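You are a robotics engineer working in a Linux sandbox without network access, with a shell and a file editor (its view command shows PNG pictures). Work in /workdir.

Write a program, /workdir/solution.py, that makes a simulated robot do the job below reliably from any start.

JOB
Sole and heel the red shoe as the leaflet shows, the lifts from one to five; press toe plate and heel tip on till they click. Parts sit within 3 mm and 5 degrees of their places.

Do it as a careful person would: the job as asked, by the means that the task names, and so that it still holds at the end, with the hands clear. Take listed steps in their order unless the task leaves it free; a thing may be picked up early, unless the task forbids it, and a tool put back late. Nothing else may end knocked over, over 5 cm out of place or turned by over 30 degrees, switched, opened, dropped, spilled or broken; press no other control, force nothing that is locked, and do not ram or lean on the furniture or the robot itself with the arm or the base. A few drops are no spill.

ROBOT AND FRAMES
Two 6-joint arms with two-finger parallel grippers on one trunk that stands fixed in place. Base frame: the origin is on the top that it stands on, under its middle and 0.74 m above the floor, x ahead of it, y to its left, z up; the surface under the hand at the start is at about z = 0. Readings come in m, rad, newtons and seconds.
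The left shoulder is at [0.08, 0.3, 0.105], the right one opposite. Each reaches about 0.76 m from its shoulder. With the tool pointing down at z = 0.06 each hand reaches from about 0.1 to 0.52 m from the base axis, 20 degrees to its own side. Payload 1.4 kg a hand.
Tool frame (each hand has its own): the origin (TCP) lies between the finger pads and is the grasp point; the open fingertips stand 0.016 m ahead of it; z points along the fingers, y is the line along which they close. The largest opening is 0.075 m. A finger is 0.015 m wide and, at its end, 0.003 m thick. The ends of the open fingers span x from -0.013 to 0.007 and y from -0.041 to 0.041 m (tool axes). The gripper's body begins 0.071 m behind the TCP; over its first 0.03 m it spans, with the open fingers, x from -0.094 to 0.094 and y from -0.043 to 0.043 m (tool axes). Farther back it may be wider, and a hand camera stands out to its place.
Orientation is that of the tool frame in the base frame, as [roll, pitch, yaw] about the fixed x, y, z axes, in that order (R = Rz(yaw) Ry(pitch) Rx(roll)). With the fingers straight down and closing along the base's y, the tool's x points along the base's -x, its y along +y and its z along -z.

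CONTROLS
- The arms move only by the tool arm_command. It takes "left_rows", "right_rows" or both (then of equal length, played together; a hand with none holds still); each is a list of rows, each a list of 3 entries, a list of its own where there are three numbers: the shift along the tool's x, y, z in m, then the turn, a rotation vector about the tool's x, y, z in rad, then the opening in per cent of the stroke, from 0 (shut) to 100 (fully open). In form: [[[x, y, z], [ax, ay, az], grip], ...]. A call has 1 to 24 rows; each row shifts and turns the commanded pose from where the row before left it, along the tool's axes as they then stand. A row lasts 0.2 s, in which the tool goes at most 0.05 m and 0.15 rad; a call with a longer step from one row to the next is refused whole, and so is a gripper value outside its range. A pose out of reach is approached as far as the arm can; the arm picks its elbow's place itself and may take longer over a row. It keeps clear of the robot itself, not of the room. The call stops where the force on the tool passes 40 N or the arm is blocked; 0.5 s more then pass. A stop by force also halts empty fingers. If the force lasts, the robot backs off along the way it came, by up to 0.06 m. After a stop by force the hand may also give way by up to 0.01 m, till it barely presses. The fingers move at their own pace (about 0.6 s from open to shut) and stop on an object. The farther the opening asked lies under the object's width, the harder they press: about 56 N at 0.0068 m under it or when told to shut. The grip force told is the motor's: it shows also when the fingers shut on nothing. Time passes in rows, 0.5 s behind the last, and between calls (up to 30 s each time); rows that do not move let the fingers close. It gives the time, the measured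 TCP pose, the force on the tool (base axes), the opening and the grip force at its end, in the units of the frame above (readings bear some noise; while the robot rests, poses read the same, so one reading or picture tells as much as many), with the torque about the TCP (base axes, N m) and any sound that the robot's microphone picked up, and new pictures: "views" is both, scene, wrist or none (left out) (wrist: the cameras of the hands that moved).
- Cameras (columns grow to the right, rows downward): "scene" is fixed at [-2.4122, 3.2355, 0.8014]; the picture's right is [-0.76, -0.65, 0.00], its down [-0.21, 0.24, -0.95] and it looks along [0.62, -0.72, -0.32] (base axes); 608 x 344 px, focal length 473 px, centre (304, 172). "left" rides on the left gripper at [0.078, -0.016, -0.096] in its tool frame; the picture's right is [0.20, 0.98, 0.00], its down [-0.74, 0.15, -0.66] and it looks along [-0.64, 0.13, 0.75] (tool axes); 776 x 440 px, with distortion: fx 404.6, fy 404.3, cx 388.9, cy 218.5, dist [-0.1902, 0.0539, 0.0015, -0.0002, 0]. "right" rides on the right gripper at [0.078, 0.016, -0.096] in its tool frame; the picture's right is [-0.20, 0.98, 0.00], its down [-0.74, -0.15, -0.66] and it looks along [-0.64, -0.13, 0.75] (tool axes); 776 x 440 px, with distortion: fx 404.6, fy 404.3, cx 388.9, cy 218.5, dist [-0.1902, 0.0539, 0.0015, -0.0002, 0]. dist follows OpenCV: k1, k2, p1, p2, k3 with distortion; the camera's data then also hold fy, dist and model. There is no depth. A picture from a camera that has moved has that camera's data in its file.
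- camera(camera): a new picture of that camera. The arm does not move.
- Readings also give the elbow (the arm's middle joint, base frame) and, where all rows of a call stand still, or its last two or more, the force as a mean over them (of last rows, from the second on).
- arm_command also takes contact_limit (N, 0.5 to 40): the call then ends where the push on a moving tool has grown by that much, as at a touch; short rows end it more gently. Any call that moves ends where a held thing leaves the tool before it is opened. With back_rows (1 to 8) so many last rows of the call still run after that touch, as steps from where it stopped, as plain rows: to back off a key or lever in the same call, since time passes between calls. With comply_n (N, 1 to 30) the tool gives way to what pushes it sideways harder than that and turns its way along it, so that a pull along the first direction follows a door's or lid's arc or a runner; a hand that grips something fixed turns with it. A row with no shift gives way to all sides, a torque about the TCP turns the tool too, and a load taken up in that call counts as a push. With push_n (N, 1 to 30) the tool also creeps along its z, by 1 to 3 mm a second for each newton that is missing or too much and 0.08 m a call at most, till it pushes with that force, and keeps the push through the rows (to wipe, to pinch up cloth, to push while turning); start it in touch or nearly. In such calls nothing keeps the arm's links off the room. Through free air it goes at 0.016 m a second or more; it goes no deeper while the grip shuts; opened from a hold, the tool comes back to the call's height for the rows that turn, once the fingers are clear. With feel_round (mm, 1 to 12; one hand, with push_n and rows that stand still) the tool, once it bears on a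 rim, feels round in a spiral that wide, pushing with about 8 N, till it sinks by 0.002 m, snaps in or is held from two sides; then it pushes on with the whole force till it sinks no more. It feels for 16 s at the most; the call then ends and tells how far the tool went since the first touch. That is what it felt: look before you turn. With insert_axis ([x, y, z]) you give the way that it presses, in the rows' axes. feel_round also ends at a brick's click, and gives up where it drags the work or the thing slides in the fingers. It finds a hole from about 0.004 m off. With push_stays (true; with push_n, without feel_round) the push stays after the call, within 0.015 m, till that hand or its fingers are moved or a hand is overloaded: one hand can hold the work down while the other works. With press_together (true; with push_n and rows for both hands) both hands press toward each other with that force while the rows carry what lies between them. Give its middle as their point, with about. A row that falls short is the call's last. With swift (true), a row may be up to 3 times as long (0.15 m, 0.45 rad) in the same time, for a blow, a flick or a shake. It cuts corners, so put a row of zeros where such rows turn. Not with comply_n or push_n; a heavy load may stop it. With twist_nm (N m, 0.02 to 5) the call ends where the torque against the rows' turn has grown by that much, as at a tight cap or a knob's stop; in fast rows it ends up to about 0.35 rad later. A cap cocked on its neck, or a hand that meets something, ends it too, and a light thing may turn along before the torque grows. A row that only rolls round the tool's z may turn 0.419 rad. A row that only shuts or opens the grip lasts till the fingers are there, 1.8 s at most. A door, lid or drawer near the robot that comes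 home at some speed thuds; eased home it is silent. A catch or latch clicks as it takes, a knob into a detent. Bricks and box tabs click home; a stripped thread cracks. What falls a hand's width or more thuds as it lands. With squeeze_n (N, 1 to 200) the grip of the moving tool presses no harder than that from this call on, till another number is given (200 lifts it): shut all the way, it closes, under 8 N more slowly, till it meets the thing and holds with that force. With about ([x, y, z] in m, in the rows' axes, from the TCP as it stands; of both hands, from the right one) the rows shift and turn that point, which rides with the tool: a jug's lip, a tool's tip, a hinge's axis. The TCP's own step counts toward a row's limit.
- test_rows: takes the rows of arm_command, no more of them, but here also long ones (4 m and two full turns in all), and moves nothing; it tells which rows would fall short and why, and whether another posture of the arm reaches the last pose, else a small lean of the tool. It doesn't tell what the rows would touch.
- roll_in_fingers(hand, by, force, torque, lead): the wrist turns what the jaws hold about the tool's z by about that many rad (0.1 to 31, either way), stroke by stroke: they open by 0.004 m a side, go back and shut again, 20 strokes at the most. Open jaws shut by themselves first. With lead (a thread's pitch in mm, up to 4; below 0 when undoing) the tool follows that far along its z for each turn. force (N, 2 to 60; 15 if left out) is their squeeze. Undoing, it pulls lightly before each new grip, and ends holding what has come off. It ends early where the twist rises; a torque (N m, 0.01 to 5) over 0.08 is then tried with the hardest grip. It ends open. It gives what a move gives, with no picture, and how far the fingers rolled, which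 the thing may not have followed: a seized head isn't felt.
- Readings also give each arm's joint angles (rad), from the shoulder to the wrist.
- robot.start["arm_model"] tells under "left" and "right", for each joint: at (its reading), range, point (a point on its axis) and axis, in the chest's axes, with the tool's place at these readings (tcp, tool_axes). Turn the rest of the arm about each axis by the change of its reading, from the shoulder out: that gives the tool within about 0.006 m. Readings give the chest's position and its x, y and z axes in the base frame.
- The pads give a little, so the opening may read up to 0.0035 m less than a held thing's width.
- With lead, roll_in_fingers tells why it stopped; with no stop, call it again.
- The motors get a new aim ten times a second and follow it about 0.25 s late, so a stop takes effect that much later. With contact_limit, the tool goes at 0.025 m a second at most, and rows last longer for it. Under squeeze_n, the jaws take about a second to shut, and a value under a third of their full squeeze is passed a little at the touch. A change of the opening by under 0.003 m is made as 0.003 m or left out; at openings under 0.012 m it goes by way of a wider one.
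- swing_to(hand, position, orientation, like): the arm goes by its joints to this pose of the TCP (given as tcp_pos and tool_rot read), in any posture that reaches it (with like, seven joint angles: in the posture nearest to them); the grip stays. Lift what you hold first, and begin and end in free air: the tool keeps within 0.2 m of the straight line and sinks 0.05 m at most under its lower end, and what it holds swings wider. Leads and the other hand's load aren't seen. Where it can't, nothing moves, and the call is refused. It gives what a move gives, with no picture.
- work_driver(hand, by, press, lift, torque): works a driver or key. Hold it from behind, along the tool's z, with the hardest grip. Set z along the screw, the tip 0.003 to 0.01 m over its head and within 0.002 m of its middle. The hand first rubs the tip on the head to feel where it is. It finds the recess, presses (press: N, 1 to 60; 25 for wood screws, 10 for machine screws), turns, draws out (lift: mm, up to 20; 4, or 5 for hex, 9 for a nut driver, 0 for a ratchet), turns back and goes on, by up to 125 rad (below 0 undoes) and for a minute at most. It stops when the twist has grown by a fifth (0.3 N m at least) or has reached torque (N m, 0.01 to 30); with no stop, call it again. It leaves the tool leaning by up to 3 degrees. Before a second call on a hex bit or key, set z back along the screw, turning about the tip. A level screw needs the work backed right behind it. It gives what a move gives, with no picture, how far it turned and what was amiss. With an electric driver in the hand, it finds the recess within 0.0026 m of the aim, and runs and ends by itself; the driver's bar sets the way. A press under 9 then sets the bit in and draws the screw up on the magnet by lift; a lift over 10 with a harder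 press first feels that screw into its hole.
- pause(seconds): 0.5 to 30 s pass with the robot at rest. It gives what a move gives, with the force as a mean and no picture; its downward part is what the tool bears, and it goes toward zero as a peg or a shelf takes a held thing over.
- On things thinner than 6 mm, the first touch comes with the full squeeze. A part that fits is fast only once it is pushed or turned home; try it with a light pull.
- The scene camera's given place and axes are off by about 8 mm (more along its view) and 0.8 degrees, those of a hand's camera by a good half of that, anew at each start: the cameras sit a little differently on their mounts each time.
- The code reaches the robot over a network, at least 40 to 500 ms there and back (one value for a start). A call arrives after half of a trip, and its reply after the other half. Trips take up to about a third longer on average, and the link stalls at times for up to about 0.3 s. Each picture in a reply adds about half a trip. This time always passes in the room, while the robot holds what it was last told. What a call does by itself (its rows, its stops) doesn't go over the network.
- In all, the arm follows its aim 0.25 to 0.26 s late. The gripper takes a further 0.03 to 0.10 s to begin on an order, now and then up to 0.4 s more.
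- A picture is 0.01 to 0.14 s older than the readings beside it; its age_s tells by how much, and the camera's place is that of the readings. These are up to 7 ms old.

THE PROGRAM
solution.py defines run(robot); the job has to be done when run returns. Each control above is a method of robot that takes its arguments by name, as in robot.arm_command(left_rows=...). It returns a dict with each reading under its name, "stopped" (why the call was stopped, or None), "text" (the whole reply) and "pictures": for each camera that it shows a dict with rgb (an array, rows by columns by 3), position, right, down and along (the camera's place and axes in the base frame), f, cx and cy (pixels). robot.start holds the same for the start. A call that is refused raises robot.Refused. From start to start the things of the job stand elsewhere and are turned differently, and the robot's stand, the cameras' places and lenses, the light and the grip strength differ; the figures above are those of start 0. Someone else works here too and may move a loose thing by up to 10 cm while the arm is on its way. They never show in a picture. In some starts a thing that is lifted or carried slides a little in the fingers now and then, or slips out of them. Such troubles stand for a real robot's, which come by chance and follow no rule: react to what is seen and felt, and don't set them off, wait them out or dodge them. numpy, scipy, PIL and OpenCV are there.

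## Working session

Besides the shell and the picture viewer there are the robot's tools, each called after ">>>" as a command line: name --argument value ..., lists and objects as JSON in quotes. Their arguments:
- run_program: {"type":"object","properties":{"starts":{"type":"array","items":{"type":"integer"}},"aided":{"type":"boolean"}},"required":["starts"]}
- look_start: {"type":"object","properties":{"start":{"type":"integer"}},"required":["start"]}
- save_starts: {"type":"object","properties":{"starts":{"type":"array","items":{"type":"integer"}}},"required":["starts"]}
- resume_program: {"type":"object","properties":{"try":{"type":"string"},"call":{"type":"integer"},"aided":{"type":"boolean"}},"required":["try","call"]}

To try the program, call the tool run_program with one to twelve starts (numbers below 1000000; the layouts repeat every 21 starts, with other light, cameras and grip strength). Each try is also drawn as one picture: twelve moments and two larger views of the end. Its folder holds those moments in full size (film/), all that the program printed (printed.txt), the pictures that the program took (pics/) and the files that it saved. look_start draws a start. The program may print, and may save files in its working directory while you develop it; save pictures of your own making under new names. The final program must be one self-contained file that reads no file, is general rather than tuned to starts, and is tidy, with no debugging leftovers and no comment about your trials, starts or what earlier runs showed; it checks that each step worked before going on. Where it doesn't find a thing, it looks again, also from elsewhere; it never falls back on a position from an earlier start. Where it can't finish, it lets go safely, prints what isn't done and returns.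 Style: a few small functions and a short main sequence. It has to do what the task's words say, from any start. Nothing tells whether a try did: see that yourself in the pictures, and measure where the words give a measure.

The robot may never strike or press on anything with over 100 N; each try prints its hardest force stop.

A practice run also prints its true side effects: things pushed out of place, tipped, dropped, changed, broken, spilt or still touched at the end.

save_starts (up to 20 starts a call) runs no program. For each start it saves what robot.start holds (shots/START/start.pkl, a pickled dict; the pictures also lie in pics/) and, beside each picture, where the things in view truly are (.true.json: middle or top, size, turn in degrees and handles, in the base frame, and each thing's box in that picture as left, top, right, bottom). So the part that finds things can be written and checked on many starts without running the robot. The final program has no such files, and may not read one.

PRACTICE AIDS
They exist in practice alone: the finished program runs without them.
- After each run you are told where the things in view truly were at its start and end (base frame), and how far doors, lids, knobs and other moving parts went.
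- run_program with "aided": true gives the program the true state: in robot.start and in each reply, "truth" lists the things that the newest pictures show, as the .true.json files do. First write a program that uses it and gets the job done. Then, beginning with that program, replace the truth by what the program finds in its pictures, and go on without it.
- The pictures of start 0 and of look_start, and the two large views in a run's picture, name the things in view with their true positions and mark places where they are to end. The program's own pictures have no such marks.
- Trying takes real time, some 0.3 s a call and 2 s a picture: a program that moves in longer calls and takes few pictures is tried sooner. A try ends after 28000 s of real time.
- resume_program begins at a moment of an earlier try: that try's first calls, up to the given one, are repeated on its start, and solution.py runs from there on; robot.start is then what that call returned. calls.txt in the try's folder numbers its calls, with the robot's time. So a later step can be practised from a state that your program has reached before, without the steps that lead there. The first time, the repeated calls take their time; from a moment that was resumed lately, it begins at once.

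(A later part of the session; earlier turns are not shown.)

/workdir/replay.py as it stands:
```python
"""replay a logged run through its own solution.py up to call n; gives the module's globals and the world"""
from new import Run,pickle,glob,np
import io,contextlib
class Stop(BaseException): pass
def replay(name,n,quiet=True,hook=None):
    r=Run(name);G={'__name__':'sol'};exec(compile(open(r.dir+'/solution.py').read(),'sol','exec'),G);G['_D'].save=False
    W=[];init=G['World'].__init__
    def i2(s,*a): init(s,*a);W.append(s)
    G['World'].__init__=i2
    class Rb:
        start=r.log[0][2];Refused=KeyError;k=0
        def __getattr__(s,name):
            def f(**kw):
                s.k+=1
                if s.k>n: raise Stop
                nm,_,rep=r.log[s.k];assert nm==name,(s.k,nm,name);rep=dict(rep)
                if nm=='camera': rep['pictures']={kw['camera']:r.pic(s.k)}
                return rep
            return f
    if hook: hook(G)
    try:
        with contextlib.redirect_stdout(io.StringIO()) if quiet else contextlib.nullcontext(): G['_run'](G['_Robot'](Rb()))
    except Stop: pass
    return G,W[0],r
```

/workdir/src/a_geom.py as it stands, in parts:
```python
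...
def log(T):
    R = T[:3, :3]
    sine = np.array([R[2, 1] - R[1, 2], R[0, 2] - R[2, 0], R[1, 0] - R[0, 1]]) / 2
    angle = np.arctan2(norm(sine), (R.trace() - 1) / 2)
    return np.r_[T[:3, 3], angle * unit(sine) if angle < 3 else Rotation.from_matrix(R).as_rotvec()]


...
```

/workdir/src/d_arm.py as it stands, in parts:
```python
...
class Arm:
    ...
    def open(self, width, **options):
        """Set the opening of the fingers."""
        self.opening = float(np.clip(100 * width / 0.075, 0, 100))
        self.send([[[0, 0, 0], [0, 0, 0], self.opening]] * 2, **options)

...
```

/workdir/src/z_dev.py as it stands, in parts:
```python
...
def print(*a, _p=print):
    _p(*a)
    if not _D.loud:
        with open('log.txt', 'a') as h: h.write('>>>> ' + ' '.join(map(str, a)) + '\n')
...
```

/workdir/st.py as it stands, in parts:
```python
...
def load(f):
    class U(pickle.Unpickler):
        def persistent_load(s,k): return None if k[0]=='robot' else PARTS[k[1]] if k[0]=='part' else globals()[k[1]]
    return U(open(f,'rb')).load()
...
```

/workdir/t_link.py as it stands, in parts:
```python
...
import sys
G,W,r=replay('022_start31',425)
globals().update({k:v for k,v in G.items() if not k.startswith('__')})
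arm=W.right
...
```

```bash
cd /workdir; sed -i "s/if not k.startswith('__')})/if not k.startswith('__') and k!='print'})/; s/replay('022_start31',425)/replay('022_start31',300)/" t_link.py; OMP_NUM_THREADS=1 python t_link.py 2>&1 | cut -c1-200 | head -150
```

```text
[[ 0.06 -0.3   0.06]
 [ 0.08 -0.3   0.1 ]
 [ 0.19 -0.3   0.34]
 [ 0.44 -0.3   0.37]
 [ 0.48 -0.3   0.3 ]
 [ 0.44 -0.3   0.26]]
[[ 0.    0.    1.  ]
 [-0.    1.    0.  ]
 [-0.    1.    0.  ]
 [-0.    1.    0.  ]
 [-1.   -0.   -0.  ]
 [ 0.    0.01 -1.  ]]
[0.   0.43 1.27 1.43 1.56 0.01]
[[-2.58  3.02]
 [-1.54  2.06]
 [ 0.03  3.05]
 [-1.54  1.54]
 [ 0.03  3.11]
 [-2.06  2.06]]
[[-1.    0.    0.    0.4 ]
 [ 0.    1.    0.01 -0.3 ]
 [-0.    0.01 -1.    0.13]
 [ 0.    0.    0.    1.  ]]
293 ["would meet the robot's body; short by 0.006 m and 0.017 rad)"] q [ 1.5  -0.02  1.61  1.36  1.68  1.63] tcp [0.05 0.02 0.19]
    d shoe [369. 351. 355. 184. 158. 151.] hand 95.0 pole [305. 286. 289.  85.  83.  84.] hand 8.0 [0.01 0.   0.37]
354 ["would meet the robot's body; short by 0.023 m and 0.052 rad)"] q [ 1.5  -0.16  1.65  1.4   1.62  1.63] tcp [ 0.04 -0.01  0.21]
    d shoe [369. 351. 388. 185. 154. 150.] hand 99.0 pole [305. 286. 324. 108.  81.  94.] hand 14.0 [ 0.01 -0.01  0.32]
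[[ 0.06 -0.3   0.07]
 [ 0.06 -0.28  0.11]
 [ 0.06 -0.32  0.37]
 [ 0.07 -0.08  0.45]
 [ 0.08 -0.02  0.38]
 [ 0.08 -0.05  0.34]] [[-0.07 -0.3   0.07]
 [-0.07 -0.27  0.04]
 [-0.07 -0.25 -0.22]
 [-0.05 -0.   -0.24]
 [-0.04  0.04 -0.17]
 [-0.04 -0.   -0.13]]
419 ['the right forearm leant on something, up to 6 N'] q [1.06 0.26 1.94 0.96 1.67 1.88] tcp [0.2  0.   0.02]
    d shoe [369. 349. 280. 102.  28.  59.] hand 13.0 pole [305. 290. 243. 218. 237. 221.] hand 118.0 [0.1  0.06 0.13]
421 ['the right forearm leant on something, up to 9 N'] q [1.05 0.26 1.94 0.96 1.67 1.88] tcp [0.2  0.   0.02]
    d shoe [369. 349. 280. 102.  27.  59.] hand 13.0 pole [305. 290. 243. 220. 239. 222.] hand 119.0 [0.1  0.06 0.13]
423 ['the right forearm leant on something, up to 10 N'] q [1.05 0.26 1.95 0.94 1.67 1.88] tcp [0.2  0.   0.02]
    d shoe [369. 349. 281. 101.  28.  59.] hand 12.0 pole [305. 290. 244. 219. 238. 222.] hand 120.0 [0.1  0.06 0.13]
425 ['the right forearm leant on something, up to 12 N'] q [1.05 0.26 1.94 0.96 1.67 1.87] tcp [0.2  0.   0.02]
    d shoe [369. 349. 280. 101.  28.  59.] hand 13.0 pole [305. 290. 243. 220. 239. 222.] hand 118.0 [0.1  0.06 0.13]
[[ 0.06 -0.3   0.07]
 [ 0.07 -0.28  0.11]
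 [ 0.1  -0.22  0.36]
 [ 0.22 -0.02  0.26]
 [ 0.24  0.01  0.19]
 [ 0.22 -0.02  0.15]] [[-0.14 -0.3  -0.04]
 [-0.14 -0.28 -0.08]
 [-0.14 -0.22 -0.33]
 [-0.05  0.   -0.24]
 [-0.03  0.04 -0.17]
 [-0.04 -0.   -0.13]]
427 ['the right forearm leant on something, up to 13 N'] q [1.05 0.26 1.94 0.96 1.67 1.87] tcp [0.2  0.   0.02]
    d shoe [369. 349. 280. 101.  28.  59.] hand 13.0 pole [305. 290. 243. 220. 239. 222.] hand 118.0 [0.1  0.06 0.13]
429 ['the right forearm leant on something, up to 14 N'] q [1.05 0.26 1.94 0.97 1.67 1.87] tcp [0.2  0.   0.02]
    d shoe [369. 349. 280. 102.  28.  59.] hand 13.0 pole [305. 290. 243. 220. 239. 222.] hand 118.0 [0.1  0.06 0.13]
430 ['the right forearm leant on something, up to 4 N'] q [1.05 0.26 1.89 1.07 1.67 1.87] tcp [ 0.2  -0.01  0.03]
    d shoe [369. 349. 282. 115.  39.  61.] hand 10.0 pole [305. 290. 244. 222. 239. 222.] hand 115.0 [0.1  0.06 0.11]
512 ["would meet the robot's body; short by 0.024 m and 0.052 rad)"] q [ 1.51 -0.15  1.64  1.42  1.62  1.62] tcp [ 0.04 -0.01  0.21]
    d shoe [369. 351. 387. 187. 155. 151.] hand 100.0 pole [305. 286. 322. 107.  80.  93.] hand 13.0 [ 0.01 -0.01  0.32]
576 ['the right forearm leant on something, up to 6 N'] q [1.06 0.26 1.94 0.96 1.67 1.88] tcp [0.2  0.   0.02]
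    d shoe [369. 349. 280. 102.  29.  60.] hand 13.0 pole [305. 290. 243. 218. 237. 221.] hand 118.0 [0.1  0.06 0.13]
578 ['the right forearm leant on something, up to 9 N'] q [1.05 0.26 1.95 0.95 1.66 1.88] tcp [0.2  0.   0.02]
    d shoe [369. 349. 280. 101.  28.  59.] hand 12.0 pole [305. 290. 243. 219. 239. 222.] hand 119.0 [0.1  0.06 0.13]
580 ['the right forearm leant on something, up to 10 N'] q [1.06 0.26 1.95 0.95 1.66 1.88] tcp [0.2  0.   0.02]
    d shoe [369. 349. 281. 101.  28.  60.] hand 13.0 pole [305. 290. 243. 219. 238. 221.] hand 119.0 [0.1  0.06 0.13]
582 ['the right forearm leant on something, up to 10 N'] q [1.06 0.26 1.95 0.95 1.67 1.88] tcp [0.2  0.   0.02]
    d shoe [369. 349. 281. 101.  29.  60.] hand 14.0 pole [305. 290. 243. 218. 237. 221.] hand 118.0 [0.1  0.06 0.13]
584 ['the right forearm leant on something, up to 13 N'] q [1.06 0.26 1.95 0.95 1.67 1.88] tcp [0.2  0.   0.02]
    d shoe [369. 349. 281. 101.  29.  60.] hand 14.0 pole [305. 290. 243. 218. 237. 221.] hand 118.0 [0.1  0.06 0.13]
586 ['the right forearm leant on something, up to 13 N'] q [1.06 0.26 1.95 0.94 1.67 1.88] tcp [0.2  0.   0.02]
    d shoe [369. 349. 281. 101.  29.  60.] hand 13.0 pole [305. 290. 243. 217. 237. 221.] hand 118.0 [0.1  0.06 0.13]
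587 ['the right forearm leant on something, up to 12 N'] q [1.06 0.26 1.95 0.94 1.67 1.88] tcp [0.2  0.   0.02]
    d shoe [369. 349. 281. 101.  29.  60.] hand 13.0 pole [305. 290. 243. 217. 237. 221.] hand 118.0 [0.1  0.06 0.13]
588 ['the right forearm leant on something, up to 12 N'] q [1.05 0.22 1.81 1.18 1.67 1.88] tcp [ 0.2  -0.01  0.06]
    d shoe [369. 349. 290. 114.  68.  61.] hand 10.0 pole [305. 290. 249. 221. 238. 221.] hand 115.0 [0.1  0.06 0.14]
614 ['the right forearm leant on something, up to 10 N'] q [0.96 0.2  2.02 0.9  1.49 1.8 ] tcp [ 0.2  -0.    0.03]
    d shoe [369. 350. 296. 102.  30.  66.] hand 11.0 pole [305. 292. 258. 239. 259. 238.] hand 121.0 [0.11 0.05 0.12]
616 ['the right forearm leant on something, up to 21 N'] q [0.96 0.2  2.05 0.83 1.49 1.8 ] tcp [0.2  0.   0.02]
    d shoe [369. 350. 298.  96.  30.  66.] hand 11.0 pole [305. 292. 259. 237. 258. 238.] hand 122.0 [0.11 0.04 0.15]
618 ['the right forearm leant on something, up to 27 N'] q [0.96 0.2  2.05 0.84 1.49 1.81] tcp [0.2  0.   0.02]
    d shoe [369. 350. 296.  94.  29.  66.] hand 13.0 pole [305. 291. 257. 237. 258. 237.] hand 121.0 [0.11 0.05 0.11]
620 ['the right forearm leant on something, up to 38 N'] q [0.97 0.21 2.06 0.84 1.5  1.81] tcp [ 0.2  -0.    0.02]
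    d shoe [369. 350. 295.  92.  30.  67.] hand 17.0 pole [305. 291. 257. 236. 256. 236.] hand 119.0 [0.11 0.04 0.11]
622 ['the right forearm leant on something, up to 41 N'] q [0.96 0.19 2.05 0.82 1.49 1.8 ] tcp [0.2  0.   0.03]
    d shoe [369. 350. 300.  98.  31.  66.] hand 9.0 pole [305. 292. 260. 237. 258. 238.] hand 122.0 [0.11 0.04 0.15]
623 ['the right forearm leant on something, up to 17 N'] q [0.96 0.19 2.05 0.83 1.49 1.8 ] tcp [0.2  0.   0.03]
    d shoe [369. 350. 299.  97.  31.  65.] hand 10.0 pole [305. 291. 259. 236. 257. 237.] hand 121.0 [0.11 0.04 0.15]
624 ['the right forearm leant on something, up to 16 N'] q [0.96 0.15 1.92 1.03 1.49 1.8 ] tcp [0.2  0.   0.07]
    d shoe [369. 350. 310. 141.  69.  65.] hand 4.0 pole [305. 291. 265. 237. 258. 237.] hand 121.0 [0.11 0.05 0.16]
711 ["would meet the robot's body; short by 0.023 m and 0.052 rad)"] q [ 1.5  -0.15  1.64  1.41  1.62  1.62] tcp [ 0.04 -0.01  0.21]
    d shoe [369. 351. 387. 186. 154. 150.] hand 98.0 pole [305. 286. 322. 107.  82.  94.] hand 15.0 [ 0.01 -0.    0.32]
778 ['the right forearm leant on something, up to 9 N'] q [1.05 0.25 1.95 0.96 1.66 1.87] tcp [0.2  0.   0.02]
    d shoe [369. 349. 282. 102.  28.  60.] hand 12.0 pole [305. 290. 245. 220. 239. 223.] hand 118.0 [0.1  0.06 0.13]
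780 ['the right forearm leant on something, up to 13 N'] q [1.05 0.26 1.95 0.96 1.66 1.87] tcp [0.2  0.   0.02]
    d shoe [369. 349. 282. 102.  28.  59.] hand 12.0 pole [305. 290. 244. 221. 240. 224.] hand 119.0 [0.1  0.06 0.13]
782 ['the right forearm leant on something, up to 15 N'] q [1.05 0.25 1.96 0.95 1.66 1.87] tcp [0.2  0.   0.02]
    d shoe [369. 349. 282. 101.  28.  60.] hand 13.0 pole [305. 290. 245. 221. 240. 223.] hand 119.0 [0.1  0.06 0.13]
784 ['the right forearm leant on something, up to 17 N'] q [1.05 0.26 1.95 0.95 1.66 1.87] tcp [0.2  0.   0.02]
    d shoe [369. 349. 282. 102.  27.  60.] hand 13.0 pole [305. 290. 244. 221. 240. 223.] hand 119.0 [0.1  0.06 0.13]
786 ['the right forearm leant on something, up to 18 N'] q [1.05 0.26 1.95 0.96 1.66 1.87] tcp [0.2  0.   0.02]
    d shoe [369. 349. 281. 101.  27.  60.] hand 14.0 pole [305. 290. 244. 221. 240. 223.] hand 118.0 [0.1  0.06 0.13]
788 ['the right forearm leant on something, up to 20 N'] q [1.05 0.25 1.96 0.93 1.65 1.87] tcp [0.2  0.   0.02]
    d shoe [369. 349. 282. 100.  28.  60.] hand 13.0 pole [305. 290. 245. 220. 240. 223.] hand 119.0 [0.1  0.06 0.13]
789 ['the right forearm leant on something, up to 20 N'] q [1.05 0.25 1.96 0.93 1.65 1.87] tcp [0.2  0.   0.02]
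    d shoe [369. 349. 282. 100.  28.  60.] hand 13.0 pole [305. 290. 245. 220. 240. 223.] hand 119.0 [0.1  0.06 0.13]
790 ['the right forearm leant on something, up to 20 N'] q [1.04 0.22 1.83 1.15 1.65 1.87] tcp [ 0.2  -0.01  0.06]
    d shoe [369. 349. 291. 118.  64.  60.] hand 8.0 pole [305. 290. 250. 224. 242. 224.] hand 117.0 [0.1  0.06 0.14]
805 ['the right forearm leant on something, up to 7 N'] q [1.14 0.32 1.86 1.08 1.81 1.97] tcp [0.2  0.   0.02]
    d shoe [369. 349. 268.  89.  39.  63.] hand 15.0 pole [305. 289. 228. 202. 219. 205.] hand 116.0 [0.09 0.07 0.1 ]
807 ['the right forearm leant on something, up to 6 N'] q [1.14 0.32 1.86 1.07 1.82 1.97] tcp [0.2  0.   0.02]
    d shoe [369. 349. 268.  90.  40.  64.] hand 15.0 pole [305. 289. 228. 201. 218. 205.] hand 116.0 [0.09 0.07 0.12]
813 ["would meet the robot's body; short by 0.023 m and 0.052 rad)"] q [ 1.5  -0.15  1.64  1.41  1.62  1.62] tcp [ 0.04 -0.01  0.21]
    d shoe [369. 351. 387. 187. 155. 150.] hand 99.0 pole [305. 286. 322. 106.  81.  93.] hand 14.0 [ 0.01 -0.    0.32]
878 ['the right forearm leant on something, up to 10 N'] q [1.05 0.26 1.94 0.96 1.66 1.87] tcp [0.2  0.   0.02]
    d shoe [369. 349. 281. 103.  28.  58.] hand 11.0 pole [305. 290. 244. 221. 241. 224.] hand 120.0 [0.1  0.06 0.13]
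880 ['the right forearm leant on something, up to 11 N'] q [1.05 0.26 1.95 0.95 1.66 1.87] tcp [0.2  0.   0.02]
    d shoe [369. 349. 281. 102.  27.  59.] hand 11.0 pole [305. 290. 244. 221. 241. 224.] hand 120.0 [0.1  0.06 0.13]
882 ['the right forearm leant on something, up to 13 N'] q [1.05 0.26 1.95 0.95 1.66 1.87] tcp [0.2  0.   0.02]
    d shoe [369. 349. 281. 102.  27.  59.] hand 12.0 pole [305. 290. 244. 221. 240. 223.] hand 119.0 [0.1  0.06 0.13]
884 ['the right forearm leant on something, up to 16 N'] q [1.05 0.26 1.95 0.94 1.66 1.87] tcp [0.2  0.   0.02]
    d shoe [369. 349. 282. 101.  27.  59.] hand 12.0 pole [305. 290. 244. 221. 240. 224.] hand 119.0 [0.1  0.06 0.13]
886 ['the right forearm leant on something, up to 17 N'] q [1.05 0.26 1.95 0.95 1.66 1.87] tcp [0.2  0.   0.02]
    d shoe [369. 349. 281. 101.  27.  59.] hand 13.0 pole [305. 290. 244. 221. 240. 223.] hand 119.0 [0.1  0.06 0.13]
888 ['the right forearm leant on something, up to 20 N'] q [1.05 0.26 1.96 0.94 1.66 1.87] tcp [0.2  0.   0.02]
    d shoe [369. 349. 281. 100.  27.  59.] hand 13.0 pole [305. 290. 244. 221. 240. 224.] hand 119.0 [0.1  0.06 0.13]
889 ['the right forearm leant on something, up to 20 N'] q [1.05 0.26 1.96 0.94 1.66 1.87] tcp [0.2  0.   0.02]
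    d shoe [369. 349. 281. 100.  27.  59.] hand 13.0 pole [305. 290. 244. 221. 240. 224.] hand 119.0 [0.1  0.06 0.13]
890 ['the right forearm leant on something, up to 19 N'] q [1.04 0.22 1.83 1.16 1.66 1.87] tcp [ 0.2  -0.01  0.06]
    d shoe [369. 349. 291. 118.  65.  61.] hand 9.0 pole [305. 290. 250. 224. 241. 224.] hand 116.0 [0.1  0.05 0.14]
```

```bash
cd /workdir; for s in 25 1; do echo == $s; grep -v "head pan" runs/022_start$s/log.txt | awk '/fit_part toe plate/{f=1} /fit_part lift 1/{f=0} f' | cut -c1-200 | head -100; done
```

```text
== 25
[167 182s] fit_part toe plate
[167 182s] advance toe plate
[167 182s] confirm toe plate
[169 187s]   look l toepl:0.81/1.3 loc [ 0.1  0.2 -0. ] F [0.2 0.4 1.5] 
[169 187s]    confirm -> True
[169 187s] choose_grip toe plate
[183 187s]   grip left tilt 5 [ 0. -0.  0.  0.  0. 90.] (np.float64(0.03577740740740741), False) at [234.1 289.   20.5  -0.    0.1 -98.6]
[183 187s] pick left toe plate  
[186 191s]   look l shoe:0.75/0.3 toepl:0.92/1.2 loc [ 0.2 -0.2  0. ] F [-2.7  0.2 -1.6] 
[188 193s]   look l toepl:0.91/1.2 loc [ 0.  -0.1 -0. ] F [-1.2  0.6  2.1] 
[191 195s]   look l toepl:0.91/1.2 loc [0.1 0.1 0. ] F [0.3 0.6 1.2] 
[193 196s]   look l toepl:0.88/1.2 loc [-0.1  0.  -0.1] F [-0.7 -1.   1.8] 
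[196 199s]   look l shoe:0.76/0.2 loc [0.1 0.2 0.2] F [-0.1 -0.5 -3. ] 
[196 199s] set_down left
[196 199s] choose_berth left
[197 199s]   berth [200. 100.   0.   0.  -0. 160.]
>>>> The toe plate slipped from the fingers.
[198 205s] recover
[200 207s] advance toe plate
[200 207s] seek toe plate
[202 211s]   look l shoe:0.82/1.0 lift2:0.94/1.3 loc [-0.1  0.2 -0.1] F [-0.1 -0.7  2.6] 
[204 214s]   look l lift5:0.93/0.5 loc [-0.   0.2 -0. ] F [0.6 0.9 2.2] 
[206 220s]   look l shoe:0.77/0.4 lift2:0.93/1.3 lift5:0.91/0.9 loc [-0.2  0.  -0.3] F [-1.6  1.2  0.7] 
[206 220s] confirm toe plate
[208 222s]   look l toepl:0.66/1.3 loc [0.  0.1 0. ] F [ 1.5 -1.3  0.8] 
[208 222s]    confirm -> True
[208 222s] choose_grip toe plate
[209 222s]   grip left tilt 15 [ 0. -0.  0.  0.  0. 90.] (np.float64(0.03577740740740741), False) at [197.6 101.3  -0.1  -0.1  -0.    9.4]
[209 222s] pick left toe plate  
[212 226s]   look l lift1:0.75/1.3 lift2:0.95/1.3 lift4:0.82/1.4 lift5:0.82/0.4 toepl:0.74/1.1 loc [-0.3  0.1 -0. ] F [ 1.2 -3.   0.3] 
[214 228s]   look l lift2:0.92/1.3 lift5:0.76/0.3 toepl:0.74/1.1 loc [-0.1 -0.   0. ] F [-0.8 -0.4  1.8] 
[217 230s]   look l lift2:0.91/1.1 toepl:0.74/1.1 loc [-0.   0.1  0.1] F [ 0.  -0.2  1.9] 
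[219 231s]   look l toepl:0.76/1.1 loc [-0.2  0.1 -0.1] F [-1.1  0.8  4.1] 
[222 234s]     check 0.72/0.9 True [0.1 0.4 0.8 1.7 4.7 1. ]
[222 234s]   held 0.71/0.9 moved [0.1 0.4 0.8 1.7 4.7 1. ] w 0.0222
[222 234s]   look l lift2:0.88/0.9 loc [0.1 0.3 0.1] F [ 0.8  0.3 -1.9] 
[222 234s] set_down left
[222 234s] choose_berth left
[227 234s]   berth [180.  120.    0.5   0.   -0.  -40. ]
[229 242s]   look l lift1:0.77/1.4 lift2:0.91/1.3 lift4:0.80/1.3 lift5:0.87/0.8 loc [ 0.1  0.2 -0.1] F [-1.2  1.7  0.9] 
[231 245s] let_go left
[235 249s]   look l lift2:0.92/1.3 lift5:0.89/0.5 toepl:0.78/1.1 loc [0.2 0.1 0. ] F [ 0.4 -0.6 -2.2] 
[235 249s]    advance -> False
[235 249s] advance toe plate
[235 249s] confirm toe plate
[238 256s]   look l toepl:0.76/1.3 loc [ 0.1  0.1 -0. ] F [ 0.6 -0.6  1.6] 
[238 256s]    confirm -> True
[238 256s] choose_grip toe plate
[239 256s]   grip left tilt 21 [ 0. -0.  0.  0.  0. 90.] (np.float64(0.03577740740740741), True) at [180.8 118.6   0.8  -0.1   0.1 -41.2]
[239 256s] pick left toe plate  
[243 264s]   look l toepl:0.78/1.2 loc [ 0.1  0.  -0. ] F [-1.2  2.5 -0.2] 
[245 266s]   look l toepl:0.84/1.2 loc [0.2 0.1 0. ] F [-0.4  0.9  2. ] 
[248 268s]   look l toepl:0.83/1.2 loc [-0.1 -0.2 -0. ] F [0.5 1.8 2. ] 
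[250 269s]   look l toepl:0.82/1.2 loc [ 0.   0.1 -0. ] F [ 1.9 -2.   5.8] 
[253 272s]   look l  loc [0. 0. 0.] F [ 0.7  0.5 -2.2] 
[253 272s] insert toe plate
[255 277s]   look l shoe:0.74/1.1 lift3:0.92/1.3 heelt:0.98/1.0 loc [ 0.2 -0.6 -0.2] F [-4.4  4.3 -4.9]  seat [ 3.  -0.9 24.5  0.1 -0.4 -0.2] T[ 3.2 -3.4 24.2] yaw 0 tilt 179
[257 279s]   look l shoe:0.75/1.0 lift3:0.92/1.3 heelt:0.98/1.0 loc [ 0.2 -0.3  0.2] F [-0.3  1.3 -2.6]  seat [-2.3 -0.9  8.6 -0.2  0.4  0.2] T[-1.8 -3.4  9.2] yaw 0 tilt 178
[257 279s] thread toe plate
[259 280s]   look l shoe:0.75/1.0 lift3:0.91/1.3 heelt:0.96/1.0 loc [-0.2 -0.2 -0. ] F [ 0.6 -1.5  1.2]  seat [-0.5  0.6  6.1  0.1  0.2  0.1] T[-0.8 -1.4  6.2] yaw 0 tilt 178
[261 281s]   look l shoe:0.76/1.0 lift3:0.91/1.3 heelt:0.97/1.0 loc [-0.2 -0.2  0. ] F [ 1.6 -2.3  1.1]  seat [-0.5  0.6  6.   0.1  0.2  0.1] T[-0.8 -1.4  6.2] yaw 0 tilt 178
[263 282s]   look l shoe:0.76/1.0 lift3:0.91/1.3 heelt:0.98/1.0 loc [-0.3 -0.2  0.1] F [ 2.4 -3.9  2. ]  seat [-0.9  0.1  5.4  0.   0.1  0.1] T[-0.8 -1.4  5.2] yaw 0 tilt 178
[265 284s]   look l shoe:0.76/1.0 lift3:0.91/1.3 heelt:0.96/1.0 loc [-0.2  0.4  0.6] F [-2.2  3.1 -3.2]  seat [-0.4  0.1  6.   0.2  0.   0.1] T[-0.8 -1.4  6.2] yaw 0 tilt 178
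[267 285s]   look l shoe:0.77/1.0 lift3:0.93/1.3 lift5:0.90/0.2 heelt:0.98/1.0 loc [-0.4  0.2  0.2] F [ 2.2 -2.2  2.8]  seat [0.1 0.5 1.4 0.1 0.2 0. ] T[ 0.2 -1.4  1.2] yaw 0 tilt 178
[273 295s]   held 0.67/1.0 moved [-0.1  0.2 -0.1 -0.4 -0.  -0.2] w 0.0223
[273 295s]   look l shoe:0.76/1.0 lift3:0.92/1.3 heelt:0.98/1.0 loc [-0.4 -0.2 -0.1] F [-2.7  3.7 -3.2]  seat [ 1.8 -0.1  5.6 -0.8  0.  -0.5] T[ 2.2 -2.4  6.2] yaw 0 tilt 177
[275 296s]   look l shoe:0.78/1.0 lift3:0.93/1.3 lift5:0.92/0.3 heelt:0.97/1.0 loc [-0.  -0.3  0.1] F [ 2.7 -6.1  6.3]  seat [ 1.4 -1.1  4.1 -0.9 -0.1 -0.1] T[ 1.2 -3.4  4.2] yaw 0 tilt 177
[277 297s]   look l shoe:0.76/1.0 lift3:0.93/1.3 heelt:0.98/1.0 loc [ 0.  -0.1  0.3] F [ 3.7 -5.6  3.4]  seat [ 0.4 -1.2  4.  -0.5 -0.2  0. ] T[ 0.2 -3.4  4.2] yaw 0 tilt 178
[279 298s]   look l shoe:0.75/1.0 lift3:0.92/1.3 heelt:0.98/1.0 loc [-0.3  0.1  0. ] F [-2.6  5.1 -3. ]  seat [ 0.3  0.8  7.6  0.4 -0.1  0. ] T[ 0.2 -1.4  8.2] yaw 0 tilt 178
[281 300s]   look l shoe:0.76/1.0 lift3:0.92/1.3 heelt:0.97/1.0 loc [-0.1 -0.4 -0.2] F [-3.2  2.7 -3.6]  seat [-0.7  0.3  4.5 -0.   0.2  0.1] T[-0.8 -1.4  5.2] yaw 0 tilt 178
[283 301s]   look l shoe:0.75/1.0 lift3:0.92/1.3 heelt:0.98/1.0 loc [-0.1 -0.2  0.1] F [-3.2  3.7 -2.5]  seat [-0.3  0.4  6.6  0.2  0.   0.1] T[ 0.2 -1.4  7.2] yaw 0 tilt 178
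[285 302s]   look l shoe:0.77/1.0 lift3:0.93/1.3 lift5:0.89/0.2 heelt:0.98/1.0 loc [-0.2 -0.1 -0.1] F [ 2.2 -3.1  4.3]  seat [-0.2  0.3  0.6  0.   0.3  0. ] T[ 0.2 -1.4  1.2] yaw 0 tilt 178
[291 312s]     check 0.81/0.9 True [-0.  -0.3  0.5 -2.4 -2.5  0.8]
[291 312s]   held 0.81/0.9 moved [ 0.1 -0.5  0.4 -2.2 -2.4  0.8] w 0.0223
[291 312s]   look l shoe:0.77/1.0 lift3:0.93/1.3 heelt:0.98/1.0 loc [-0.  -0.2 -0.3] F [-4.3  4.3 -3.2]  seat [ 0.5 -0.6  5.  -2.6 -2.1  0.7] T[ 0.2 -2.4  5.2] yaw 0 tilt 177
[293 313s]   look l shoe:0.76/1.0 lift3:0.92/1.3 heelt:0.98/1.0 loc [-0.1 -0.2 -0.1] F [ 1.9 -2.8  2.4]  seat [ 0.5 -0.8  5.4 -1.1 -0.4  0.1] T[ 0.2 -2.4  5.2] yaw 0 tilt 176
[295 314s]   look l shoe:0.76/1.0 lift3:0.94/1.3 heelt:0.96/1.0 loc [-0.1  0.3  0.3] F [ 0.2  1.6 -0.5]  seat [-0.3  0.3  5.7 -0.6  0.1  0.3] T[-0.8 -1.4  5.2] yaw 0 tilt 176
[297 315s]   look l shoe:0.76/1.0 lift3:0.94/1.3 heelt:0.98/1.0 loc [-0.2  0.2  0.3] F [ 3.  -3.3  2.7]  seat [ 0.3  0.5  3.5 -0.1  0.2 -0.3] T[ 0.2 -0.4  3.2] yaw 0 tilt 176
[299 317s]   look l shoe:0.77/1.0 lift3:0.93/1.3 heelt:0.98/1.0 loc [-0.2  0.1  0.3] F [ 0.4  0.6 -2.7]  seat [-0.   0.6  4.7  0.1  0.1 -0. ] T[ 0.2 -0.4  4.2] yaw 0 tilt 176
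[301 318s]   look l shoe:0.76/1.0 lift3:0.91/1.3 heelt:0.98/1.0 loc [-0.3  0.   0.2] F [-0.4  0.5 -1.7]  seat [ 0.   0.7  4.9  0.1 -0.  -0.1] T[ 0.2 -0.4  4.2] yaw 0 tilt 176
[303 320s]   look l shoe:0.77/1.0 lift3:0.94/1.3 heelt:0.98/1.0 loc [ 0.  -0.1  0.4] F [ 3.6 -4.4  4.2]  seat [-0.3  0.2  1.9 -0.   0.2 -0.2] T[ 0.2 -1.4  1.2] yaw 0 tilt 176
[309 329s]   held 0.69/0.9 moved [-0.1  0.1 -0.  -0.5  0.  -0.3] w 0.0223
[309 329s]   look l shoe:0.77/1.0 lift3:0.93/1.3 heelt:0.97/1.0 loc [ 0.1 -0.3 -0.3] F [-3.2  4.3 -3.8]  seat [ 1.2  1.2  6.8 -0.6  0.2 -0.7] T[ 1.2 -0.4  6.2] yaw 0 tilt 176
[311 330s]   look l shoe:0.77/1.0 lift3:0.94/1.3 heelt:0.98/1.0 loc [-0.2  0.2  0.3] F [ 4.1 -4.1  3.4]  seat [ 0.2 -0.8  2.6 -0.2  0.3  0.3] T[ 0.2 -2.4  2.2] yaw 1 tilt 176
[313 331s]   look l shoe:0.77/1.0 lift3:0.94/1.3 heelt:0.98/1.0 loc [-0.2  0.2  0.3] F [-2.3  3.2 -3. ]  seat [ 1.  -0.1  5.8  0.1 -0.1  0.2] T[ 1.2 -1.4  5.2] yaw 1 tilt 177
[315 332s]   look l shoe:0.76/1.1 lift3:0.93/1.3 heelt:0.98/1.0 loc [-0.1  0.1  0.3] F [ 2.4 -5.1  2.8]  seat [-0.5 -1.1  5.6 -0.   0.1 -0. ] T[-0.8 -2.4  5.2] yaw 0 tilt 176
[317 334s]   look l shoe:0.77/1.0 lift3:0.94/1.3 heelt:0.98/1.0 loc [-0.6 -0.1 -0.4] F [ 1.6 -4.   8.8]  seat [-1.  -1.5  4.   0.3 -0.3  0.1] T[-0.8 -3.4  4.2] yaw 0 tilt 177
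[319 335s]   held 0.70/0.9 moved [-0.1 -0.   0.  -0.   0.1  0.3] w 0.0223
[319 335s]   look l shoe:0.77/1.1 lift3:0.93/1.3 heelt:0.98/1.0 loc [-0.1 -0.   0.1] F [-3.5  5.5 -3.9]  seat [-0.5 -0.7 10.1  0.4 -0.3  0.3] T[-0.8 -2.4 10.2] yaw 0 tilt 177
[321 337s]   held 0.72/0.9 moved [ 0.1  0.  -0.   0.  -0.1 -0.4] w 0.0223
[321 337s]   look l shoe:0.76/1.0 lift3:0.94/1.3 heelt:0.97/1.0 loc [ 0.  -0.1  0.1] F [-4.3  5.3 -4.7]  seat [ 0.6 -0.3  5.  -0.3  0.1 -0.5] T[ 0.2 -1.4  5.2] yaw 0 tilt 176
[323 338s]   look l shoe:0.78/1.0 lift3:0.93/1.3 heelt:0.98/1.0 loc [-0.3 -0.  -0.4] F [ 2.4 -3.1  7.3]  seat [ 0.5 -0.6  1.3 -0.2  0.2 -0.5] T[ 0.2 -2.4  1.2] yaw 0 tilt 176
[329 347s]   look l shoe:0.80/1.0 lift3:0.94/1.3 heelt:0.98/1.0 loc [ 0.1 -0.1 -0.1] F [-2.7  3.7 -4. ]  seat [ 1.3  0.3  5.5 -0.5  0.3  0.2] T[ 1.2 -1.4  5.2] yaw 1 tilt 176
[331 349s]   look l shoe:0.78/1.0 lift3:0.93/1.3 heelt:0.98/1.0 loc [ 0.1 -0.2  0.1] F [ 2.3 -3.9  1.9]  seat [-0.5 -0.3  2.9 -0.6  0.   0.3] T[-0.8 -2.4  2.2] yaw 1 tilt 176
[333 350s]   look l shoe:0.80/1.0 lift3:0.94/1.3 heelt:0.98/1.0 loc [-0.   0.2  0.5] F [ 3.1 -4.2  2.5]  seat [-0.6 -1.   4.4 -0.3 -0.1  0.2] T[-0.8 -2.4  4.2] yaw 1 tilt 176
[335 351s]   look l shoe:0.80/1.0 lift3:0.94/1.3 heelt:0.98/1.0 loc [-0.1  0.1  0.2] F [-1.6  2.2 -2.1]  seat [ 0.7  0.2  7.8  0.  -0.5  0.2] T[ 1.2 -1.4  7.2] yaw 1 tilt 177
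[337 353s]   look l shoe:0.79/1.1 lift3:0.92/1.3 heelt:0.98/1.0 loc [-0.   0.1  0.3] F [ 2.3 -2.6  2. ]  seat [-0.9 -0.7  5.4 -0.3 -0.  -0.1] T[-0.8 -2.4  5.2] yaw 0 tilt 176
[339 354s]   look l shoe:0.79/1.1 lift3:0.92/1.3 heelt:0.98/1.0 loc [-0.   0.1  0.2] F [-0.1  0.7 -1.8]  seat [-0.9 -0.7  5.4 -0.3 -0.  -0.1] T[-0.8 -2.4  5.2] yaw 0 tilt 176
[341 355s]   look l shoe:0.80/1.1 lift3:0.93/1.3 heelt:0.98/1.0 loc [ 0.1  0.  -0.1] F [-2.5  2.3 -3.1]  seat [-0.6  0.4  7.9  0.4  0.2  0.1] T[-0.8 -1.4  8.2] yaw 0 tilt 176
[343 356s]   look l shoe:0.78/1.1 lift3:0.93/1.3 heelt:0.98/1.0 loc [ 0.  -0.3 -0.1] F [ 1.1 -3.1  1.7]  seat [-1.2  0.2  5.6  0.2  0.3  0. ] T[-0.8 -1.4  5.2] yaw 0 tilt 176
== 1
[189 222s] fit_part toe plate
[189 222s] advance toe plate
[189 222s] confirm toe plate
[191 227s]   look l shoe:0.73/0.3 toepl:0.76/1.2 loc [-0.  -0.1  0. ] F [ 0.8 -0.2  1.9] 
[191 227s]    confirm -> True
[191 227s] choose_grip toe plate
[192 227s]   grip left tilt 26 [ 0. -0.  0.  0.  0. 90.] (np.float64(0.03577740740740741), False) at [320.7 272.7  20.5  -0.2   0.2 -75.8]
[192 227s] pick left toe plate  
[195 233s]   look l shoe:0.75/0.4 toepl:0.84/1.2 loc [-0.6  0.3 -0.1] F [-0.6  0.2  2.1] 
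[197 235s]   look l toepl:0.82/1.2 loc [-0.   0.2 -0. ] F [0.6 0.8 2.5] 
[200 238s]   look l toepl:0.82/1.2 loc [ 0.  -0.1  0.1] F [-0.1 -0.2  1.4] 
[202 239s]   look l toepl:0.81/1.2 loc [ 0.1 -0.1  0. ] F [ 1.5 -0.7  1.6] 
[204 240s]   look l toepl:0.80/1.2 loc [-0.1 -0.1  0. ] F [2.  0.1 1.5] 
[207 243s]   held 0.91/0.9 moved [-0.3  0.1  0.3 -0.1 -0.1 -0. ] w 0.0222
[207 243s]   look l shoe:0.55/0.4 loc [0.  0.1 0.3] F [-3.  -0.7 -2.4] 
[207 243s] set_down left
[207 243s] choose_berth left
[208 243s]   berth [200.  100.    2.6   0.   -0.  160. ]
[211 253s]   look l lift2:0.88/1.3 loc [-0.  0.  0.] F [-1.  -0.8  1.9] 
[213 256s]    !! stopped in row 5 (left hand): the force on the tool changed by as much as w []
[213 256s] let_go left
[217 260s]   look l toepl:0.93/1.2 loc [-0.  0. -0.] F [ 2.  -0.7  0.5] 
[217 260s]    advance -> False
[217 260s] advance toe plate
[217 260s] confirm toe plate
[219 267s]   look l shoe:0.80/0.2 lift2:0.94/0.9 lift5:0.81/1.3 toepl:0.74/1.3 loc [-0.  -0.   0.1] F [-0.6 -0.5  1.8] 
[219 267s]    confirm -> True
[219 267s] choose_grip toe plate
[220 267s]   grip left tilt 21 [ 0. -0.  0.  0.  0. 90.] (np.float64(0.03577740740740741), True) at [198.7 101.    1.8  -0.1   0.1 160.6]
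[220 267s] pick left toe plate  
[223 273s]   look l lift2:0.93/1.2 lift5:0.80/1.2 toepl:0.89/1.2 loc [-0.1  0.1 -0.1] F [-1.   1.4  0. ] 
[225 275s]   look l toepl:0.92/1.2 loc [-0.  -0.1  0.1] F [ 1.  -2.2  1.2] 
[228 278s]   look l toepl:0.91/1.2 loc [0.1 0.  0. ] F [-0.8  0.3  2.1] 
[230 279s]   look l toepl:0.93/1.2 loc [-0.   0.2 -0.1] F [0.8 0.7 5. ] 
[233 282s]   look l  loc [0. 0. 0.] F [ 1.  -0.3 -2. ] 
[233 282s] insert toe plate
[234 284s]    !! stopped in row 6 (left hand): the held thing left the tool; the commanded p ['heard: thud']
>>>> The toe plate slipped from the fingers.
[234 284s] recover
[236 287s] advance toe plate
[236 287s] seek toe plate
[238 291s]   look l shoe:0.90/0.3 lift4:0.86/1.3 loc [0.1 0.2 0.1] F [-1.2  1.7 -0.9] 
[240 296s]   look l shoe:0.76/0.5 lift2:0.93/1.3 loc [0.2 0.1 0.3] F [ 1.4 -1.9  1.9] 
[240 296s] confirm toe plate
[242 300s]   look l lift4:0.86/0.6 lift5:0.72/0.3 toepl:0.71/1.4 loc [ 0.1 -0.3  0. ] F [-1.5  1.8 -1.3] 
[242 300s]    confirm -> True
[242 300s] choose_grip toe plate
[243 300s]   grip left tilt 21 [ 0. -0.  0.  0.  0. 90.] (np.float64(0.03577740740740741), True) at [229.7 117.7   1.6   0.3  -0.1 174.7]
[243 300s] pick left toe plate  
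[246 307s]   look l lift2:0.83/0.3 toepl:0.88/1.2 loc [ 0.   0.3 -0.1] F [-2.3  1.1 -0.7] 
[248 310s]   look l toepl:0.91/1.2 loc [-0.1  0.1 -0. ] F [-1.2  0.2  1. ] 
[251 312s]   look l toepl:0.91/1.2 loc [-0.1  0.2 -0.1] F [-0.3 -0.3  2. ] 
[253 314s]   look l toepl:0.91/1.2 loc [0.  0.1 0. ] F [0.1 1.  2.4] 
[256 316s]   held 0.86/1.0 moved [ 0.1 -0.  -0.3 -0.2 -0.1  0. ] w 0.0225
[256 316s]   look l  loc [0. 0. 0.] F [ 0.6  0.  -2.5] 
[256 316s] insert toe plate
[259 324s]   held 0.77/1.0 moved [ 0.  -0.  -0.   0.1  0.   0.4] w 0.0222
[259 324s]   look l shoe:0.78/1.1 lift3:0.89/1.3 lift5:0.91/1.1 heelt:0.98/1.0 loc [ 0.  -0.1  0.2] F [-3.5  5.1 -4.2]  seat [-0.3 -2.4 24.4  0.1 -0.5  0.2] T[-0.8 -1.4 24.2] yaw 0 tilt 1
[261 326s]   look l shoe:0.77/1.0 lift1:0.93/0.3 lift3:0.89/1.3 lift5:0.89/1.3 heelt:0.97/1.0 loc [ 0.1 -0.3  0.2] F [ 0.1 -2.   1.6]  seat [-0.4 -0.6  9.6 -0.3  0.4  0.2] T[-0.8 -0.4  9.2] yaw 0 tilt
[261 326s] thread toe plate
[263 327s]   look l shoe:0.77/1.0 lift1:0.89/0.4 lift3:0.91/1.3 lift5:0.90/1.3 heelt:0.98/1.0 loc [ 0.2 -0.5  0.1] F [ 3.7 -4.6  3.4]  seat [-0.3 -0.2  3.5 -0.1 -0.   0.1] T[0.2 0.6 3.2] yaw 0 tilt 0
[265 328s]   look l shoe:0.77/0.9 lift1:0.93/0.3 lift3:0.90/1.3 lift5:0.90/1.3 heelt:0.97/1.0 loc [ 0.1 -0.5  0. ] F [-4.8  5.4 -4.2]  seat [ 1.   1.6  6.7  0.4 -0.4 -0.1] T[1.2 1.6 6.2] yaw 0 tilt 1
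[267 330s]   look l shoe:0.77/0.9 lift1:0.92/0.3 lift3:0.91/1.3 lift5:0.89/1.3 heelt:0.98/1.0 loc [-0.4  0.2  0.4] F [-3.1  4.7 -4.1]  seat [ 0.4  1.3  6.   0.3 -0.  -0. ] T[0.2 1.6 6.2] yaw 0 tilt 1
[269 331s]   look l shoe:0.75/1.0 lift1:0.93/0.3 lift3:0.90/1.3 lift5:0.90/1.3 heelt:0.98/1.0 loc [-0.6  0.4  0.2] F [-2.4  3.5 -2.9]  seat [0.2 0.7 6.6 0.2 0.2 0.2] T[0.2 1.6 6.2] yaw 0 tilt 1
[271 332s]   look l shoe:0.76/1.0 lift1:0.89/0.4 lift3:0.92/1.3 lift5:0.90/1.3 heelt:0.97/1.0 loc [-0.4  0.4  0.8] F [ 2.9 -3.6  2.2]  seat [-0.8 -0.1  4.3 -0.1  0.5  0.1] T[-0.8  0.6  4.2] yaw 0 tilt
[273 334s]   look l shoe:0.76/1.0 lift1:0.93/0.3 lift3:0.89/1.3 lift5:0.89/1.3 heelt:0.98/1.0 loc [ 0.1 -0.2  0.3] F [-0.6  0.2 -0.8]  seat [ 0.3  0.   5.6 -0.2  0.   0.1] T[0.2 0.6 5.2] yaw 0 tilt 0
[275 336s]   look l shoe:0.77/1.0 lift1:0.93/0.4 lift3:0.90/1.3 lift5:0.91/1.3 heelt:0.98/1.0 loc [ 0.1 -0.5 -0.2] F [ 2.5 -3.5  6.1]  seat [-0.4 -0.6  1.8 -0.1 -0.3  0.1] T[ 0.2 -0.4  1.2] yaw 0 tilt
[277 341s]    !! None ['heard: snap']
[278 343s]    thread -> True
[278 343s] let_go left
[281 347s] inspect toe plate
[282 347s]     check 0.76/1.2 False [-0.   0.2  0.  -0.  -0.   0.1]
[282 347s]   inspected toe plate True [-0.   0.2  0.  -0.  -0.   0.1] [ 0.2 -0.4  0.2] yaw 0 tilt 0
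[282 347s]    advance -> True
```

```bash
cd /workdir; cat > t_calls.py <<'E'
import pickle,sys,glob
L=pickle.load(open(glob.glob(f'runs/{sys.argv[1]}')[0]+'/log.pkl','rb'))
h=sys.argv[2];nm=sys.argv[3]
for i in range(int(sys.argv[4]),int(sys.argv[5])+1):
    n,kw,r=L[i]
    print(i,n,{k:(len(v) if 'rows' in k else v) for k,v in kw.items() if k!='views'},*[r.get(k) for k in ('time',h+'_tcp_pos',h+'_tool_rot',h+'_ft_force',h+'_grip_width',h+'_finger_force','heard','stopped') if r.get(k) is not None])
    for x in r.get('truth',[]) or []:
        if x['name']==nm: print('     ',{k:x[k] for k in x if k in('centre','yaw','tilt')})
E
python t_calls.py 022_start25 left "toe plate" 194 200; python t_calls.py 022_start1 left "toe plate" 231 236;  grep -v "head pan" runs/022_start25/log.txt | tail -n +1 | awk '/thread -> /{c++} c>=3' | grep -v look | cut -c1-200 | tail -30; grep -h -i "slip\|left the tool" runs/0*/log.txt | cut -c1-150 | head -30; grep -l -i "slip" runs/0*/log.txt
```

```text
194 arm_command {'left_rows': 2, 'squeeze_n': 200} 197.8 [0.2444, 0.2886, 0.0359] [-3.138, 0.096, 2.953] [-2.8, 1.7, 0.0] 0.0222 59.6
      {'centre': [0.245, 0.29, 0.022], 'yaw': -99.0, 'tilt': 0}
195 arm_command {'left_rows': 4} 199.1 [0.2446, 0.2883, 0.0689] [-3.138, 0.098, 2.95] [-0.1, -0.5, -3.0] 0.0222 59.2
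      {'centre': [0.245, 0.289, 0.055], 'yaw': -99.0, 'tilt': 0}
196 camera {'camera': 'left'}
      {'centre': [0.245, 0.289, 0.055], 'yaw': -99.0, 'tilt': 0}
197 test_rows {'left_rows': 2}
      {'centre': [0.245, 0.289, 0.055], 'yaw': -99.0, 'tilt': 0}
198 arm_command {'left_rows': 24} 205.1 [0.2123, 0.0966, 0.1151] [3.047, 0.138, 1.18] [-0.6, -0.2, 1.1] 0.0 45.7 thud stopped in row 24 (left hand): the held thing left the tool; the commanded pose is now the measured one
      {'centre': [0.207, 0.103, 0.002], 'yaw': 9.0, 'tilt': 179}
199 arm_command {'left_rows': 2} 206.5 [0.2124, 0.0968, 0.1153] [3.046, 0.138, 1.18] [-0.9, -1.0, 0.1] 0.075 0.1
      {'centre': [0.207, 0.103, 0.002], 'yaw': 9.0, 'tilt': 180}
200 arm_command {'right_rows': 2} 207.4 [0.2124, 0.0968, 0.1153] [3.046, 0.138, 1.182] [-0.7, -0.8, 0.9] 0.075 0.0
      {'centre': [0.207, 0.103, 0.002], 'yaw': 9.0, 'tilt': 180}
231 arm_command {'left_rows': 2, 'squeeze_n': 200} 281.0 [0.1954, 0.0975, 0.0206] [3.133, 0.403, 1.255] [0.0, 1.1, 4.3] 0.0222 52.3
      {'centre': [0.199, 0.098, 0.002], 'yaw': 160.0, 'tilt': 1}
232 arm_command {'left_rows': 2} 282.0 [0.1959, 0.0984, 0.0384] [3.131, 0.403, 1.257] [1.0, -0.3, -2.0] 0.0222 52.2
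      {'centre': [0.198, 0.099, 0.019], 'yaw': 160.0, 'tilt': 1}
233 camera {'camera': 'left'}
      {'centre': [0.198, 0.099, 0.019], 'yaw': 160.0, 'tilt': 1}
234 arm_command {'left_rows': 24} 284.3 [0.2247, 0.1308, 0.1855] [2.927, 0.227, 1.255] [-1.3, 0.3, -2.2] 0.0 39.4 thud stopped in row 6 (left hand): the held thing left the tool; the commanded pose is now the measured one
      {'centre': [0.23, 0.114, 0.002], 'yaw': 174.0, 'tilt': 0}
235 arm_command {'left_rows': 2} 285.7 [0.2247, 0.1307, 0.1855] [2.929, 0.228, 1.255] [-0.1, 1.1, 0.1] 0.075 0.1
      {'centre': [0.23, 0.114, 0.002], 'yaw': 174.0, 'tilt': 0}
236 arm_command {'right_rows': 2} 286.8 [0.2247, 0.1307, 0.1855] [2.929, 0.228, 1.255] [0.3, 0.0, 0.5] 0.075 0.1
      {'centre': [0.23, 0.114, 0.002], 'yaw': 174.0, 'tilt': 0}
[363 371s]    thread -> False
[363 371s] set_down left
[363 371s] choose_berth left
[364 371s]   berth [200.  100.    0.3   0.    0.  160. ]
[369 383s] let_go left
[373 386s]    advance -> False
[373 386s] advance toe plate
[373 386s] confirm toe plate
[375 392s]    confirm -> True
[375 392s] choose_grip toe plate
[376 392s]   grip left tilt 21 [ 0. -0.  0.  0.  0. 90.] (np.float64(0.03577740740740741), True) at [199.2  97.6   1.1   0.5  -0.2 160.4]
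[376 392s] pick left toe plate  
[389 408s]   held 0.70/1.0 moved [-0.1 -0.   0.1  0.  -0.1  0.4] w 0.0224
[389 408s] insert toe plate
>>>> The toe plate slipped from the fingers.
[391 416s] recover
[393 418s] advance toe plate
[393 418s] seek toe plate
[400 436s] confirm toe plate
[403 444s]    confirm -> True
[403 444s] choose_grip toe plate
>>>> Stopped: the toe plate lies out of reach. Not done: toe plate, lift 1, lift 2, lift 3, lift 4, lift 5, heel tip.
[403 444s] recover
>>>> cpu 64
[191 263s]    !! stopped in row 7 (left hand): the held thing left the tool; the commanded p ['heard: thud']
>>>> a part slipped from the fingers
>>>> a part slipped from the fingers
>>>> a part slipped from the fingers
>>>> a part slipped from the fingers
>>>> a part slipped from the fingers
>>>> a part slipped from the fingers
[100 138s]    !! stopped in row 21 (left hand): the held thing left the tool; the commanded  ['heard: thud']
>>>> The cork filler slipped from the fingers.
[126 174s]    !! stopped in row 4 (left hand): the held thing left the tool; the commanded p []
>>>> The cork filler slipped from the fingers.
[344 545s]    !! stopped in row 16 (left hand): the held thing left the tool; the commanded  ['heard: thud']
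>>>> The toe plate slipped from the fingers.
[234 284s]    !! stopped in row 6 (left hand): the held thing left the tool; the commanded p ['heard: thud']
>>>> The toe plate slipped from the fingers.
[198 205s]    !! stopped in row 24 (left hand): the held thing left the tool; the commanded  ['head pan, tilt: [0.562, 1.086]', 'heard: thud']
>>>> The toe plate slipped from the fingers.
[391 416s]    !! stopped in row 5 (left hand): the held thing left the tool; the commanded p ['head pan, tilt: [0.562, 1.086]', 'heard: thud']
>>>> The toe plate slipped from the fingers.
runs/016_start2/log.txt
runs/019_start2/log.txt
runs/020_start2/log.txt
runs/020_start7/log.txt
runs/022_start1/log.txt
runs/022_start25/log.txt
```

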